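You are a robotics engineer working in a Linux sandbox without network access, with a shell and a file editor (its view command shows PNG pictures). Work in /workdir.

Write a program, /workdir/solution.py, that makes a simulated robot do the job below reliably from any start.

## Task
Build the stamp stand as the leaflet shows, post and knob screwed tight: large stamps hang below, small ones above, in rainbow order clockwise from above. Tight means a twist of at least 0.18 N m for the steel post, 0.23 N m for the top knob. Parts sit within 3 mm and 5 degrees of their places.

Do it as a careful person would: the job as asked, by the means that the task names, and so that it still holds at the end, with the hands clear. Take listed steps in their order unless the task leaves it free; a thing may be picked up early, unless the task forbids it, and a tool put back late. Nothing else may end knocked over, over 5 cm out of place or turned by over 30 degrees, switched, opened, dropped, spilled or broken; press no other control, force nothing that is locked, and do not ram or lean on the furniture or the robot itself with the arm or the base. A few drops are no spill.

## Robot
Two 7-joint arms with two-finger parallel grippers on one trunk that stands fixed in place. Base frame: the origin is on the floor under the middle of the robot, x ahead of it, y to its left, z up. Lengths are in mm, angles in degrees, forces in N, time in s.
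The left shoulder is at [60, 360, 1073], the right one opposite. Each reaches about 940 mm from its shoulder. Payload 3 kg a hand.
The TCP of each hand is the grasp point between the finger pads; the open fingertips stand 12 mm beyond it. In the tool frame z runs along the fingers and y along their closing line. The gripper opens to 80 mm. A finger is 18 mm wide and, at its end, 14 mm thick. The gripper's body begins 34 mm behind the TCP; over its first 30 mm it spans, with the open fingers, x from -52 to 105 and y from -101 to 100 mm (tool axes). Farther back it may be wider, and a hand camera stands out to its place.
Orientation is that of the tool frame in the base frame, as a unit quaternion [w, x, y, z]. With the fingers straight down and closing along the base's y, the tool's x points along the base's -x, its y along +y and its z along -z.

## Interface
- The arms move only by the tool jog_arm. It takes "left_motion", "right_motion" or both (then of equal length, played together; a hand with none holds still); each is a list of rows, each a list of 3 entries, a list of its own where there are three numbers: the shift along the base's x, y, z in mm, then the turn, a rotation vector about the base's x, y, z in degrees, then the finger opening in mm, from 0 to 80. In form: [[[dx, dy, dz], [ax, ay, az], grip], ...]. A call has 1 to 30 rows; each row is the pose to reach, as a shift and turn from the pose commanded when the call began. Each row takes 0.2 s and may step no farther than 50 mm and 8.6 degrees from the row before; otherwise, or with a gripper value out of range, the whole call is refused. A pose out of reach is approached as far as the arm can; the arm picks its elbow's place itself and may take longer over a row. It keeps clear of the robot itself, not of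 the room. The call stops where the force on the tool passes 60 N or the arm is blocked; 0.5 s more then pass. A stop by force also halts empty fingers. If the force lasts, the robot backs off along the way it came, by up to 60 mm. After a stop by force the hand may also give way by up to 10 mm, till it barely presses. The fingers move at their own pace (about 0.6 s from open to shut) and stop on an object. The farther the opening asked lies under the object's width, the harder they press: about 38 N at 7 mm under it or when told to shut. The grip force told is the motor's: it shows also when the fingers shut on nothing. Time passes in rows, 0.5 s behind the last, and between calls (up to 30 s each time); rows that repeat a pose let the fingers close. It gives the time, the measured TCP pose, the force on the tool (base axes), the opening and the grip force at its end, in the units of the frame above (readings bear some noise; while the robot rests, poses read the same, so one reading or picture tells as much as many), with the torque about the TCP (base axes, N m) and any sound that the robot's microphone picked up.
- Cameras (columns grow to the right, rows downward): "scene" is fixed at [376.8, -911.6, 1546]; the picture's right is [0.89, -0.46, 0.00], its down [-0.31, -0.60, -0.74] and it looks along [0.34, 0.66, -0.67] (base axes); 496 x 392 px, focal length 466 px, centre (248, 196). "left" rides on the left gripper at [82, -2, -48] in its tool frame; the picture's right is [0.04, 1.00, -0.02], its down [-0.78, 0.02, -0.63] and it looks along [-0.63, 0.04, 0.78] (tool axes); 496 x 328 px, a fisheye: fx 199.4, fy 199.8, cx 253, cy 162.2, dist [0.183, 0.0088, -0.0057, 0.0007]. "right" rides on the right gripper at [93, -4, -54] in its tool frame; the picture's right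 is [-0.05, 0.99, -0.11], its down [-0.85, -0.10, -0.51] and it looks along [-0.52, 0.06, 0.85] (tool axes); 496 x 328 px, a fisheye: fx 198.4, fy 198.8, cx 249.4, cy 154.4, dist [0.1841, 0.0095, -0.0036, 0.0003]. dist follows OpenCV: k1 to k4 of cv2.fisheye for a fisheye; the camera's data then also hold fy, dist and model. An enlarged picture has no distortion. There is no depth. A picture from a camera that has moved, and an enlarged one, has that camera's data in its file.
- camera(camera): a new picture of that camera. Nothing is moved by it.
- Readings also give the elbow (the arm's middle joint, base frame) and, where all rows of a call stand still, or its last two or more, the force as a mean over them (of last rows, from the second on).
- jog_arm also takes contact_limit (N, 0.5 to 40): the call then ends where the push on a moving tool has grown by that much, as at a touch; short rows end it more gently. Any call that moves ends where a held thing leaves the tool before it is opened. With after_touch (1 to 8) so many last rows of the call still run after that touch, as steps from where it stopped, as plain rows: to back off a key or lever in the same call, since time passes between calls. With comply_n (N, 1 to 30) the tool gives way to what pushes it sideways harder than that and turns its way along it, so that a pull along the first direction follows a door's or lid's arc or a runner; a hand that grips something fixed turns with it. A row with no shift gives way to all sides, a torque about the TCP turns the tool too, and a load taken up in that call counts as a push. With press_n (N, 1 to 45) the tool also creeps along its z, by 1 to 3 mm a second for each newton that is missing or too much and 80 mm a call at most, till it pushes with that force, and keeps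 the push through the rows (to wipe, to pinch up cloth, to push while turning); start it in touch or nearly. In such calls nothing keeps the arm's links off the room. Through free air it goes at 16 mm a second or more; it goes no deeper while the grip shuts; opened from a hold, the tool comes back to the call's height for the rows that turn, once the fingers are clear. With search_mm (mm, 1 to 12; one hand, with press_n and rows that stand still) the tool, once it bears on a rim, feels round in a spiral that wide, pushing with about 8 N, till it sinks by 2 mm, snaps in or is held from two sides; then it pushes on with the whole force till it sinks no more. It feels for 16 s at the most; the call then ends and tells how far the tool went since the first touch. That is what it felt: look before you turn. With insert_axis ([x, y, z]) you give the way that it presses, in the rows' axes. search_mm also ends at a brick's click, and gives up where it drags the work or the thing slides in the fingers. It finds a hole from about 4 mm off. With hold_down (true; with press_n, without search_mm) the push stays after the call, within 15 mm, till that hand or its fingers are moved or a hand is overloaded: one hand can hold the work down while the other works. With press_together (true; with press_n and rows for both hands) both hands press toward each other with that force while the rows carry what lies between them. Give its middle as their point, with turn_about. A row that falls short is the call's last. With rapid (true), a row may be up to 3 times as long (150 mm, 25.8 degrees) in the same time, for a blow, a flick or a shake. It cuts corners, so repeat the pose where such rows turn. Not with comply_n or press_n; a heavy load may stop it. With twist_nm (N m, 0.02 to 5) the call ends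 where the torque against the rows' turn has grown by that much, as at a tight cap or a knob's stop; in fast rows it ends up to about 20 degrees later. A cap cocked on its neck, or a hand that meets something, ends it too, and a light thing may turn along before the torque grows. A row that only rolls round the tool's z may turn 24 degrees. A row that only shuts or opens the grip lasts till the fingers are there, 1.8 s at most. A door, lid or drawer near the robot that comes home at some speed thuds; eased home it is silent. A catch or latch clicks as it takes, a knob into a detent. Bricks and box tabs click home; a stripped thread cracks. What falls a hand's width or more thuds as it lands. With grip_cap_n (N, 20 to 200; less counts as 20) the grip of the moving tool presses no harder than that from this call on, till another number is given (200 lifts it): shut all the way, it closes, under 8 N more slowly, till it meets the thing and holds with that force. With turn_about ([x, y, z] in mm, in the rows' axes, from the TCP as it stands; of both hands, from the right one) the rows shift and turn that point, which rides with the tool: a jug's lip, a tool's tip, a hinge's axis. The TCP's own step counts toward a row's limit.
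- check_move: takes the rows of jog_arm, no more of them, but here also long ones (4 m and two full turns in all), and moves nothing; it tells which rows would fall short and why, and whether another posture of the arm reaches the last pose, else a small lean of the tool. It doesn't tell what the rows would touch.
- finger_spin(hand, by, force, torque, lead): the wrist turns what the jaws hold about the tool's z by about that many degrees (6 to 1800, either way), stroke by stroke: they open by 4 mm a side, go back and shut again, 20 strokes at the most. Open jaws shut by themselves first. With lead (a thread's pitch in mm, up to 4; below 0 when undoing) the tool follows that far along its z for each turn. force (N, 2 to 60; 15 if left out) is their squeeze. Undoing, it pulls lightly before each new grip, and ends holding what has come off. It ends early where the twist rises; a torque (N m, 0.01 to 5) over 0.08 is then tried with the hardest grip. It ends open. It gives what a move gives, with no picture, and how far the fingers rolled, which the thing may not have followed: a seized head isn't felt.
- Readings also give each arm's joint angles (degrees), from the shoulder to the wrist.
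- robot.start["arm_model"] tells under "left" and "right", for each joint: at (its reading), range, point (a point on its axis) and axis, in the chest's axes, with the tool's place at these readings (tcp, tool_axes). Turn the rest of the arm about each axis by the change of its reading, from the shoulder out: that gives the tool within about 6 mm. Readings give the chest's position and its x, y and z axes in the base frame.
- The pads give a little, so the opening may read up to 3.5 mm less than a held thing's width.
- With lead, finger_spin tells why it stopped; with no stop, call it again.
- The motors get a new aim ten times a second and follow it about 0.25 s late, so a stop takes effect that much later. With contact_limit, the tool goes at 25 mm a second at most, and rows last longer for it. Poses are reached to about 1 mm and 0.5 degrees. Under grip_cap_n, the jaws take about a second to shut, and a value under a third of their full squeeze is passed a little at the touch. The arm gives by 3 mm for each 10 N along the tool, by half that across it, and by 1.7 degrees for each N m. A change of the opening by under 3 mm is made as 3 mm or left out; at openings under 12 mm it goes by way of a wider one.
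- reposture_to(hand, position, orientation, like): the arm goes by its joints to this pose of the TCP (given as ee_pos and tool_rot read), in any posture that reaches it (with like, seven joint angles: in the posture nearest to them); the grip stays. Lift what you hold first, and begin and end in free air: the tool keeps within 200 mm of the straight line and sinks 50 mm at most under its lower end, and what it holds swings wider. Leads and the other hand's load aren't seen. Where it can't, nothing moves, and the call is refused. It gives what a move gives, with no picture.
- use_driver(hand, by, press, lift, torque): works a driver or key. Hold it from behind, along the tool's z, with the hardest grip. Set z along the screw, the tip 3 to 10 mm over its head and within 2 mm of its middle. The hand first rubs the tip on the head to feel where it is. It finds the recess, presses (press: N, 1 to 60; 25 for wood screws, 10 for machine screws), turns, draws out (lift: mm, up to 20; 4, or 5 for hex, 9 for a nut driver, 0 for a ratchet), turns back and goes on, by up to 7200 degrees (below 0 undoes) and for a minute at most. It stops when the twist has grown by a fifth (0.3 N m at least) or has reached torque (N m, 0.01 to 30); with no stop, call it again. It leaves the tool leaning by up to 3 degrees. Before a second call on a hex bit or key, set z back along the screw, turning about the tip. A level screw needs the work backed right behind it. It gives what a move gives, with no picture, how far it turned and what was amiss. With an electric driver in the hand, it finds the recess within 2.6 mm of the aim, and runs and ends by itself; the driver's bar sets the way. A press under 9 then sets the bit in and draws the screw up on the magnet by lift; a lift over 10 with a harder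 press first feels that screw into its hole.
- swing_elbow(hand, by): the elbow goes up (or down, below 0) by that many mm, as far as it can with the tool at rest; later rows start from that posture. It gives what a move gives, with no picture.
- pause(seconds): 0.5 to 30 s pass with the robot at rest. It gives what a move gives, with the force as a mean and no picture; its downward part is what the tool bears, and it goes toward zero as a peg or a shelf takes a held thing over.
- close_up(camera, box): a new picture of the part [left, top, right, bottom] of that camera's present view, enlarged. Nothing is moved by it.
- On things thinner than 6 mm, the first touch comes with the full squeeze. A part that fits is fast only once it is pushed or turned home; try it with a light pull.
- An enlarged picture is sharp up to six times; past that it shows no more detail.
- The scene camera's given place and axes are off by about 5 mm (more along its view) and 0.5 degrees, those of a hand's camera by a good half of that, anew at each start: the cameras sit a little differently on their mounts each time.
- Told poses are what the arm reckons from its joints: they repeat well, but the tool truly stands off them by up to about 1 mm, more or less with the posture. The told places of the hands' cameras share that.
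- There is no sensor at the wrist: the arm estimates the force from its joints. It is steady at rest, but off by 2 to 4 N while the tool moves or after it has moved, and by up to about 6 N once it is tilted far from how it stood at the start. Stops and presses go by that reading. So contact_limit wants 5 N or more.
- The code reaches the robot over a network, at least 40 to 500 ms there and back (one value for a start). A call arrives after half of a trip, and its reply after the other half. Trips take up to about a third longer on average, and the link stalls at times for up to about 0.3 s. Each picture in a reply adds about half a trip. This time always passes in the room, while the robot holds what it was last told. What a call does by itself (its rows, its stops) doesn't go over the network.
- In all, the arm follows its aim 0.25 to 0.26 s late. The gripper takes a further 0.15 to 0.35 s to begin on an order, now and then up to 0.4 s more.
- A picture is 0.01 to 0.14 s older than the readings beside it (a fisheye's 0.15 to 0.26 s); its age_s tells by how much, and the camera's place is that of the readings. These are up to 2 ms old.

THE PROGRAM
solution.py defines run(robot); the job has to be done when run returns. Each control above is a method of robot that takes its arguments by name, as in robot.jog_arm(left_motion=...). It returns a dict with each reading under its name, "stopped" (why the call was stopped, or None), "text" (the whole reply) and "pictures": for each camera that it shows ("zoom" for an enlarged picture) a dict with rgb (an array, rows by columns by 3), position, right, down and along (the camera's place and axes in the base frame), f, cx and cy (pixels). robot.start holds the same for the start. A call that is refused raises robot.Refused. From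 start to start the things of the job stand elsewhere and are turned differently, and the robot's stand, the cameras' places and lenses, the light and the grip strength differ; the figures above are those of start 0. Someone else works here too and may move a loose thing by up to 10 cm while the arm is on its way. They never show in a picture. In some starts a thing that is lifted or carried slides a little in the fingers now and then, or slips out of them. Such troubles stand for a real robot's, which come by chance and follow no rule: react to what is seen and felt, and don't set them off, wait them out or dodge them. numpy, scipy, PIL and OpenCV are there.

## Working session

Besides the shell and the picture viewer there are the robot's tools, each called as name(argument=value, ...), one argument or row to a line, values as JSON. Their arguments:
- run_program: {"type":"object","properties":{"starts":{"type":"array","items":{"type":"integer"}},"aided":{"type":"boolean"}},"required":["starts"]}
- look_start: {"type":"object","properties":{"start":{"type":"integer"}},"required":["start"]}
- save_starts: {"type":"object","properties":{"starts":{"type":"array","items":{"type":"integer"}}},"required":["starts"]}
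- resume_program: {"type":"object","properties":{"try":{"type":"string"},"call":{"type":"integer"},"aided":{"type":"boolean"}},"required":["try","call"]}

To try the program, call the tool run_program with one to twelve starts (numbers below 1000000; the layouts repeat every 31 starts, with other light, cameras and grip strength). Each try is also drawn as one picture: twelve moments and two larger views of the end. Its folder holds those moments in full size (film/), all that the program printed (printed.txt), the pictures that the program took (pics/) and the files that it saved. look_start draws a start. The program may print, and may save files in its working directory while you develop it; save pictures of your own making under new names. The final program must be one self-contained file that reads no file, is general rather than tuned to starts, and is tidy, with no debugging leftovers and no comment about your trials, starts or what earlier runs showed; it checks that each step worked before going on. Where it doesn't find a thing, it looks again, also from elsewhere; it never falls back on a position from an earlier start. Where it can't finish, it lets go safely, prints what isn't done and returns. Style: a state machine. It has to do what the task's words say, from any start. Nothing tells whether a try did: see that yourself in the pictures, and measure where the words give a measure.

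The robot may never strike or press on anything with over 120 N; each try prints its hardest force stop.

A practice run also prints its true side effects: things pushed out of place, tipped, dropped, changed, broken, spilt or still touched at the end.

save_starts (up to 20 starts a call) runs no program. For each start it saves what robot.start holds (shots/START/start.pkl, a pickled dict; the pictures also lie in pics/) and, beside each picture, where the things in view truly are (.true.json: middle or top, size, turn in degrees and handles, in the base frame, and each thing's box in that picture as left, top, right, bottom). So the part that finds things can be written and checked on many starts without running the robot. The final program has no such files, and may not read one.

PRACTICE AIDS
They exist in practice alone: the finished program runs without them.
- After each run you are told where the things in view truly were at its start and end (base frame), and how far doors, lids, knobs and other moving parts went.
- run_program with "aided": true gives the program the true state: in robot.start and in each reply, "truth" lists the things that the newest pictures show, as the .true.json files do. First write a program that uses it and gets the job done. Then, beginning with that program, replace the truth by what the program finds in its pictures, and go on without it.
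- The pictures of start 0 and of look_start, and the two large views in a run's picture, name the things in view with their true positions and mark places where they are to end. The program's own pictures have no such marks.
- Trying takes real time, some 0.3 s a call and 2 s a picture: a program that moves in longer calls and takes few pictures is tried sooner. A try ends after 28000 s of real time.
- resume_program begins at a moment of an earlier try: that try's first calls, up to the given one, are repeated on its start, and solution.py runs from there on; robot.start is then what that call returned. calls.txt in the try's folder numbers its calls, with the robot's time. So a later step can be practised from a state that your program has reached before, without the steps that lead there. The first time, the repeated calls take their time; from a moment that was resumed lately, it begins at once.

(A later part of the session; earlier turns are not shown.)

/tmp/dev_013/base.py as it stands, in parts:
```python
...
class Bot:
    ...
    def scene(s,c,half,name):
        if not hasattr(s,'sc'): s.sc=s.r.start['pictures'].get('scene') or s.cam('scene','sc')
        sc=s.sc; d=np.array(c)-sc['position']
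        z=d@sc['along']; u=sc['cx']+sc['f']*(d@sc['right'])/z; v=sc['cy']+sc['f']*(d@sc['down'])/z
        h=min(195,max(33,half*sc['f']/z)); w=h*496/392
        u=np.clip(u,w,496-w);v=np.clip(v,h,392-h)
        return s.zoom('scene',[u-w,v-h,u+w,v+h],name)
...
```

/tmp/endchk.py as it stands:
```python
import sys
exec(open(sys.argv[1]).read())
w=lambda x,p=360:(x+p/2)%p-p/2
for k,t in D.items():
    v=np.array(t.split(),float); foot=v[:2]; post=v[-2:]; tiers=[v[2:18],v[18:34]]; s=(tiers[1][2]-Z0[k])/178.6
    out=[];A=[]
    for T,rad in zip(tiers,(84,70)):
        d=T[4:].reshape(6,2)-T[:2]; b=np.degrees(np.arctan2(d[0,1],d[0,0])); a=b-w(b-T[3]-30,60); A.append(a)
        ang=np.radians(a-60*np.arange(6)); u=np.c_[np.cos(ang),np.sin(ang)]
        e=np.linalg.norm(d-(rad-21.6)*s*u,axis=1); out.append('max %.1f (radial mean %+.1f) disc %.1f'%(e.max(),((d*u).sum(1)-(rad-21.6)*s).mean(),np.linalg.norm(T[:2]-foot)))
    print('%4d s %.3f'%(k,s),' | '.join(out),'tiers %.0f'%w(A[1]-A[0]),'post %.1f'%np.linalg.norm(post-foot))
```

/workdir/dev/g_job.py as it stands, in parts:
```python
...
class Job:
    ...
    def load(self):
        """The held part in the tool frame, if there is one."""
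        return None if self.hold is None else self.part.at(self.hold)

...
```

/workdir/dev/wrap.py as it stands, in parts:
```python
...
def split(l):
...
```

```bash
cd /workdir && cmp solution.py runs/049_start275/solution.py && echo same && cat dev/endchk.py && ls runs | tail -15
```

```text
same
import sys,json,glob
exec(open(sys.argv[1]).read())
w=lambda x,p=360:(x+p/2)%p-p/2
def scale(k):
    S={}
    for f in glob.glob(f'/workdir/shots/{k%31}/pics/*.true.json'):
        d=json.load(open(f))
        for t in (d if isinstance(d,list) else d.get('things',d)): S[t['name']]=t['size']
    return (S['large slotted disc'][0]+S['small slotted disc'][0]+S['stamp stand foot'][0])/(168+140+136)
for k,t in D.items():
    v=np.array(t.split(),float); foot=v[:2]; post=v[-2:]; tiers=[v[2:18],v[18:34]]; s=scale(k)
    out=[];A=[]
    for T,rad in zip(tiers,(84,70)):
        d=T[4:].reshape(6,2)-T[:2]; b=np.degrees(np.arctan2(d[0,1],d[0,0])); a=b-w(b-T[3]-30,60); A.append(a)
        ang=np.radians(a-60*np.arange(6)); u=np.c_[np.cos(ang),np.sin(ang)]; r=(d*u).sum(1)
        e=np.linalg.norm(d-(rad-21.6)*s*u,axis=1); out.append('max %.1f r/s %.1f..%.1f side %.1f disc %.1f'%(e.max(),r.min()/s,r.max()/s,abs(d[:,0]*u[:,1]-d[:,1]*u[:,0]).max(),np.linalg.norm(T[:2]-foot)))
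    print('%4d s %.3f'%(k,s),' | '.join(out),'tiers %.0f'%w(A[1]-A[0]))
047_start149
047_start150
047_start151
049_start275
049_start276
049_start277
049_start278
049_start279
049_start280
049_start281
049_start282
049_start283
049_start284
049_start285
049_start286
```

```bash
cd /workdir && cat > /tmp/d049.py <<'EOF'
import numpy as np
D={
275:"369 -248 369 -249 837 -78 413 -296 348 -310 304 -262 325 -201 389 -187 432 -234 369 -249 938 41 402 -285 353 -296 321 -258 335 -210 385 -202 418 -239 369 -248",
276:"662 -161 661 -161 837 -3 662 -104 711 -134 710 -191 659 -219 609 -187 612 -130 661 -160 929 -63 664 -115 702 -140 698 -184 660 -204 622 -181 624 -136 662 -161",
277:"667 -33 667 -33 839 -79 733 -19 710 -84 645 -96 602 -46 623 18 689 30 667 -32 944 161 718 -22 701 -71 650 -81 617 -43 634 7 685 17 667 -33",
278:"583 -244 583 -244 831 -116 636 -270 588 -303 534 -277 529 -219 579 -185 632 -211 583 -245 925 4 625 -264 586 -291 545 -269 542 -225 581 -199 621 -219 583 -244",
279:"667 -42 666 -42 839 105 624 -1 681 16 723 -26 708 -82 651 -99 609 -57 666 -41 932 165 634 -9 679 3 711 -30 699 -74 655 -85 622 -52 667 -42",
280:"608 -167 608 -167 834 -111 669 -190 618 -230 557 -207 549 -145 597 -104 657 -126 608 -167 936 -111 653 -184 615 -215 569 -198 562 -149 600 -118 646 -135 608 -167",
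281:"646 -48 646 -49 849 -7 653 15 705 -24 698 -87 638 -113 586 -75 593 -10 647 -48 951 173 652 1 694 -29 686 -78 640 -97 601 -68 606 -17 646 -48",
282:"627 -121 626 -121 848 49 564 -144 577 -79 637 -56 687 -98 675 -163 615 -185 626 -120 952 -11 578 -137 588 -87 637 -70 675 -103 664 -154 617 -169 627 -121",
283:"510 -203 510 -202 843 -102 466 -251 445 -188 490 -141 553 -155 573 -217 530 -265 510 -203 947 138 475 -241 460 -192 494 -154 543 -166 560 -215 525 -251 510 -203",
284:"656 -60 655 -61 853 -151 622 -117 591 -60 623 -4 688 -5 719 -61 688 -117 655 -60 956 -31 629 -104 605 -59 631 -16 681 -16 706 -61 680 -105 656 -60",
285:"714 -62 713 -62 839 112 656 -85 665 -23 722 -1 772 -38 761 -100 704 -124 714 -62 937 52 670 -80 675 -32 721 -16 759 -44 753 -93 707 -111 714 -62",
286:"698 -69 698 -69 844 42 657 -26 714 -13 754 -56 737 -111 680 -126 641 -81 699 -68 937 43 669 -34 713 -25 744 -58 730 -100 685 -111 655 -78 698 -69"}
EOF
python3 dev/endchk.py /tmp/d049.py
```

```text
 275 s 1.036 max 1.8 r/s 62.1..64.0 side 1.6 disc 1.0 | max 1.8 r/s 47.1..49.9 side 1.3 disc 1.0 tiers -1
 276 s 0.935 max 2.4 r/s 60.8..62.2 side 2.0 disc 1.0 | max 1.8 r/s 47.1..48.8 side 1.3 disc 1.4 tiers 0
 277 s 1.079 max 1.2 r/s 61.4..62.5 side 1.1 disc 0.0 | max 1.6 r/s 47.4..48.4 side 1.3 disc 1.0 tiers 0
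 278 s 0.964 max 1.4 r/s 61.2..61.7 side 1.2 disc 0.0 | max 2.2 r/s 46.6..47.8 side 1.4 disc 1.0 tiers 0
 279 s 0.953 max 2.0 r/s 60.9..62.9 side 1.4 disc 1.0 | max 1.2 r/s 47.5..49.0 side 1.2 disc 1.4 tiers 0
 280 s 1.043 max 2.2 r/s 60.4..62.5 side 1.0 disc 0.0 | max 2.4 r/s 46.1..47.8 side 1.0 disc 0.0 tiers 0
 281 s 1.043 max 1.2 r/s 61.4..63.1 side 0.9 disc 1.0 | max 1.6 r/s 47.2..49.3 side 1.0 disc 1.0 tiers 0
 282 s 1.059 max 2.1 r/s 61.0..62.5 side 1.9 disc 1.0 | max 1.5 r/s 47.1..49.0 side 1.3 disc 1.4 tiers 0
 283 s 1.059 max 2.4 r/s 60.2..62.8 side 1.6 disc 1.0 | max 1.7 r/s 46.8..48.8 side 1.3 disc 0.0 tiers 0
 284 s 1.047 max 1.8 r/s 61.1..62.4 side 1.7 disc 1.4 | max 0.8 r/s 47.8..49.2 side 0.4 disc 1.0 tiers 0
 285 s 1.000 max 1.3 r/s 61.2..63.7 side 1.2 disc 1.0 | max 1.9 r/s 46.5..49.8 side 0.5 disc 0.0 tiers 0
 286 s 0.950 max 2.4 r/s 60.3..62.9 side 2.1 disc 0.0 | max 1.7 r/s 46.9..48.5 side 1.2 disc 1.4 tiers 1
```

```bash
cd /workdir && ls runs/049_start281 runs/049_start281/film; cat runs/049_start281/printed.txt; echo ----; grep -n -i -E "force|stop" runs/049_start281/calls.txt | cut -c1-220 | head -20; echo; for s in 275 276 277 278 279 280 282 283 284 285 286; do echo "== $s"; cut -c1-200 runs/049_start$s/printed.txt | uniq -c; done
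```

```text
runs/049_start281:
calls.txt
film
film.png
pics
printed.txt
solution.py

runs/049_start281/film:
00_0s.png
01_36s.png
02_91s.png
03_138s.png
04_195s.png
05_283s.png
06_442s.png
07_607s.png
08_752s.png
09_879s.png
10_1083s.png
11_1253s.png
Recovering: the right hand lost its hold.
Recovering: the right hand lost its hold.
The stamp stand is built.
----

== 275
     14 Recovering: the left arm has no way to the large orange stamp.
      1 The stamp stand is built.
== 276
      1 The stamp stand is built.
== 277
      1 The stamp stand is built.
== 278
      1 The stamp stand is built.
== 279
      1 The stamp stand is built.
== 280
      1 The stamp stand is built.
== 282
      1 The stamp stand is built.
== 283
      1 The stamp stand is built.
== 284
      1 The stamp stand is built.
== 285
      1 The stamp stand is built.
== 286
      1 Recovering: the left hand lost its hold.
      1 Recovering: things have moved near the knob.
      1 The stamp stand is built.
```

```bash
cd /workdir && head -5 runs/049_start281/calls.txt | cut -c1-250; wc -l runs/049_start281/calls.txt; python3 -c "
from PIL import Image
im=Image.open('runs/049_start281/film.png'); print(im.size)
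im=Image.open('runs/049_start281/film/11_1253s.png'); print(im.size)"; cat mont.py
```

```text
1 1.8 s jog_arm
2 2.9 s pause
3 3.0 s close_up
4 4.5 s jog_arm
5 5.6 s pause
789 runs/049_start281/calls.txt
(1280, 1000)
(640, 400)
import sys
from PIL import Image
def mont(files,cols,out,scale=1):
    ims=[Image.open(f).convert('RGB') for f in files]
    W=max(i.width for i in ims);H=max(i.height for i in ims)
    rows=(len(ims)+cols-1)//cols
    im=Image.new('RGB',(W*cols,H*rows))
    for j,i in enumerate(ims): im.paste(i,((j%cols)*W,(j//cols)*H))
    if scale!=1: im=im.resize((int(im.width*scale),int(im.height*scale)),Image.LANCZOS)
    im.save(out)
if __name__=='__main__':
    mont(sys.argv[4:],int(sys.argv[2]),sys.argv[1],float(sys.argv[3]))
```

View /workdir/runs/049_start281/film.png

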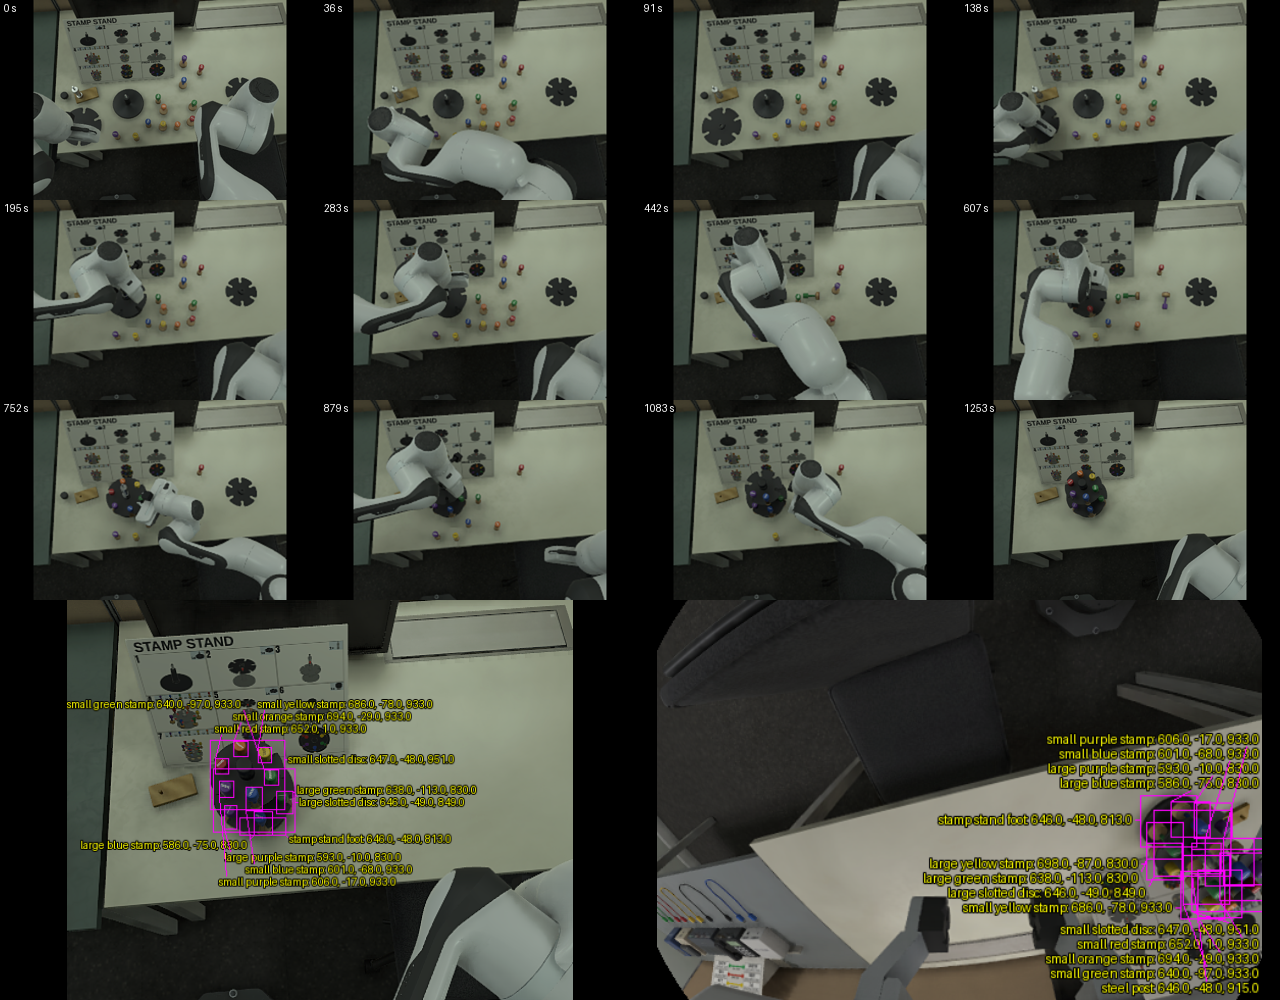

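```bash
cd /workdir && ls runs/049_start281/pics | tail -8; python3 - <<'EOF'
import glob,json,numpy as np
from PIL import Image, ImageDraw
exec(open('/tmp/d049.py').read())
tiles=[]
for s,t in D.items():
    v=np.array(t.split(),float)
    f=sorted(glob.glob(f'runs/049_start{s}/film/*.png'))[-1]
    im=Image.open(f).convert('RGB')
    js=sorted(glob.glob(f'runs/049_start{s}/pics/*scene.json'))
    if not js:
        print(s,'no scene json'); continue
    c=json.load(open(js[0]))
    p=np.array([v[18],v[19],v[20]-30])-np.array(c['position'])
    z=p@np.array(c['along']); u=c['cx']+c['f']*(p@np.array(c['right']))/z; w=c['cy']+c['f']*(p@np.array(c['down']))/z
    k=400/392; u=u*k+(640-496*k)/2; w*=k
    a=np.asarray(im.crop((int(u-60),int(w-60),int(u+60),int(w+60))).resize((360,360),Image.LANCZOS))/255.
    tile=Image.fromarray((255*a**0.55).astype('uint8')); ImageDraw.Draw(tile).text((4,4),str(s),fill=(255,0,0)); tiles.append(tile)
M=Image.new('RGB',(1440,1080))
for i,t in enumerate(tiles): M.paste(t,(i%4*360,i//4*360))
M.save('/tmp/end049.png')
EOF
```

```text
831_zoom.json
831_zoom.png
835_zoom.json
835_zoom.png
838_zoom.json
838_zoom.png
846_zoom.json
846_zoom.png
```

View /tmp/end049.png

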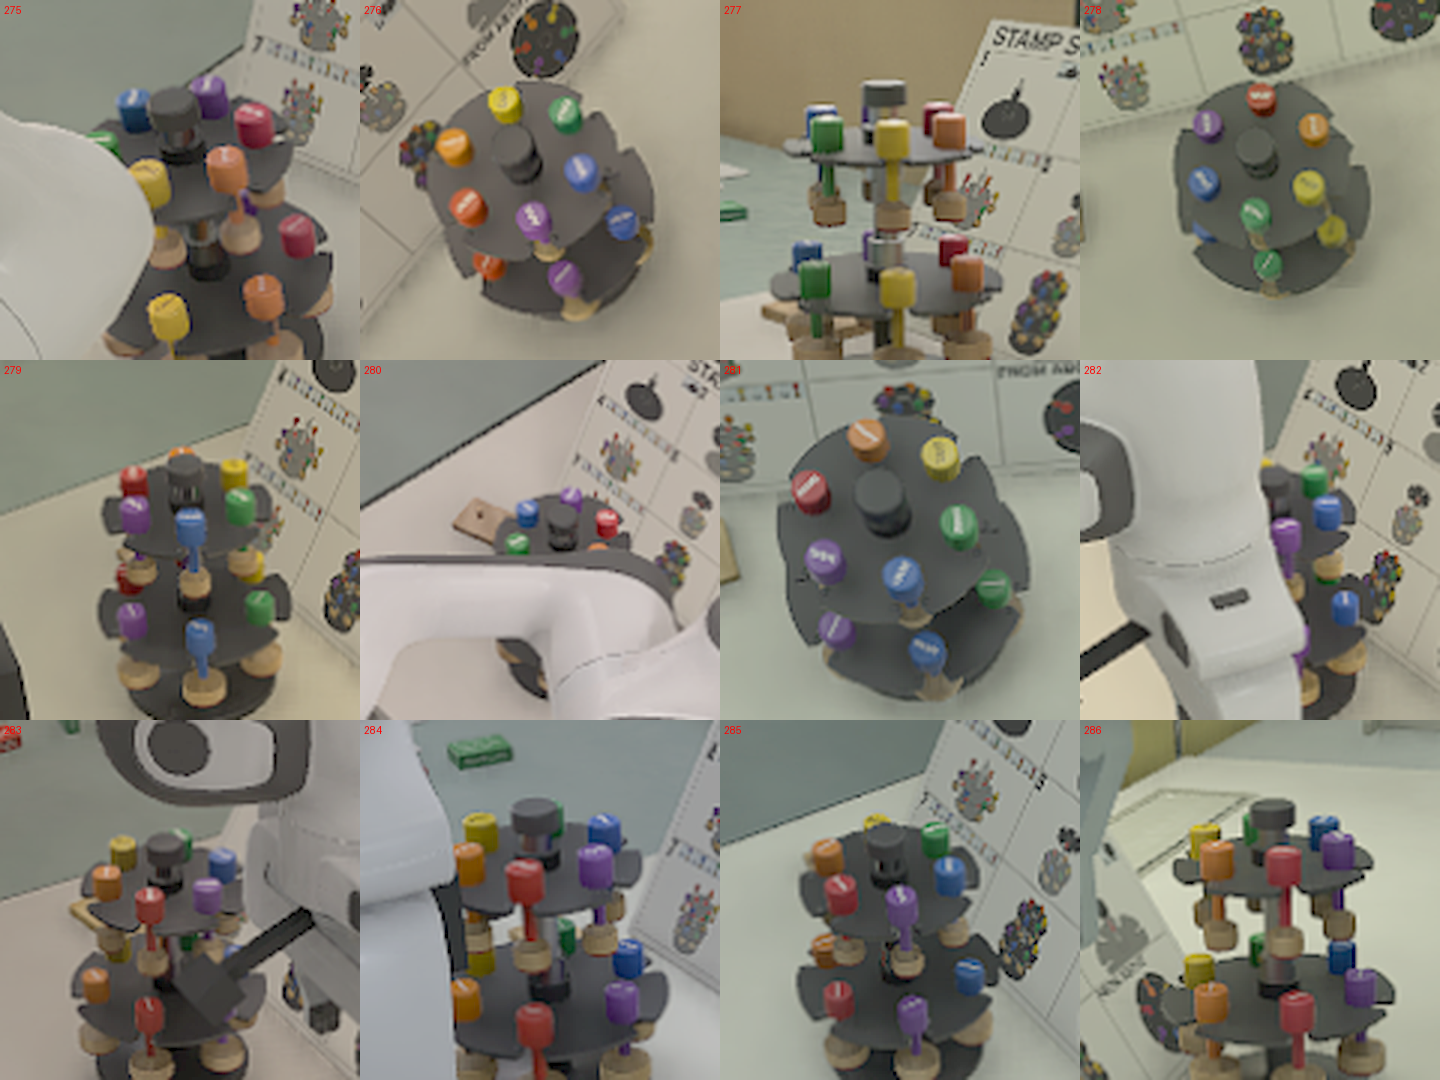

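```bash
cd /workdir && python3 -m py_compile solution.py && echo compiles; grep -n -E "^(import|from) |open\(|truth|imwrite|\.save\(|pickle" solution.py; grep -n -i -E "#.*(trial|earlier run|start [0-9]|debug)" solution.py; grep -n -E "TIGHT|^def run" solution.py | head; cmp solution.py runs/049_start286/solution.py && echo identical
```

```text
compiles
9:import collections
10:import contextlib
11:import copy
12:import functools
13:import itertools
15:import cv2
16:import numpy as np
17:from scipy import ndimage, optimize
18:from scipy.spatial import cKDTree
19:from scipy.spatial.distance import cdist
20:from scipy.spatial.transform import Rotation
2580:def run(robot):
identical
```

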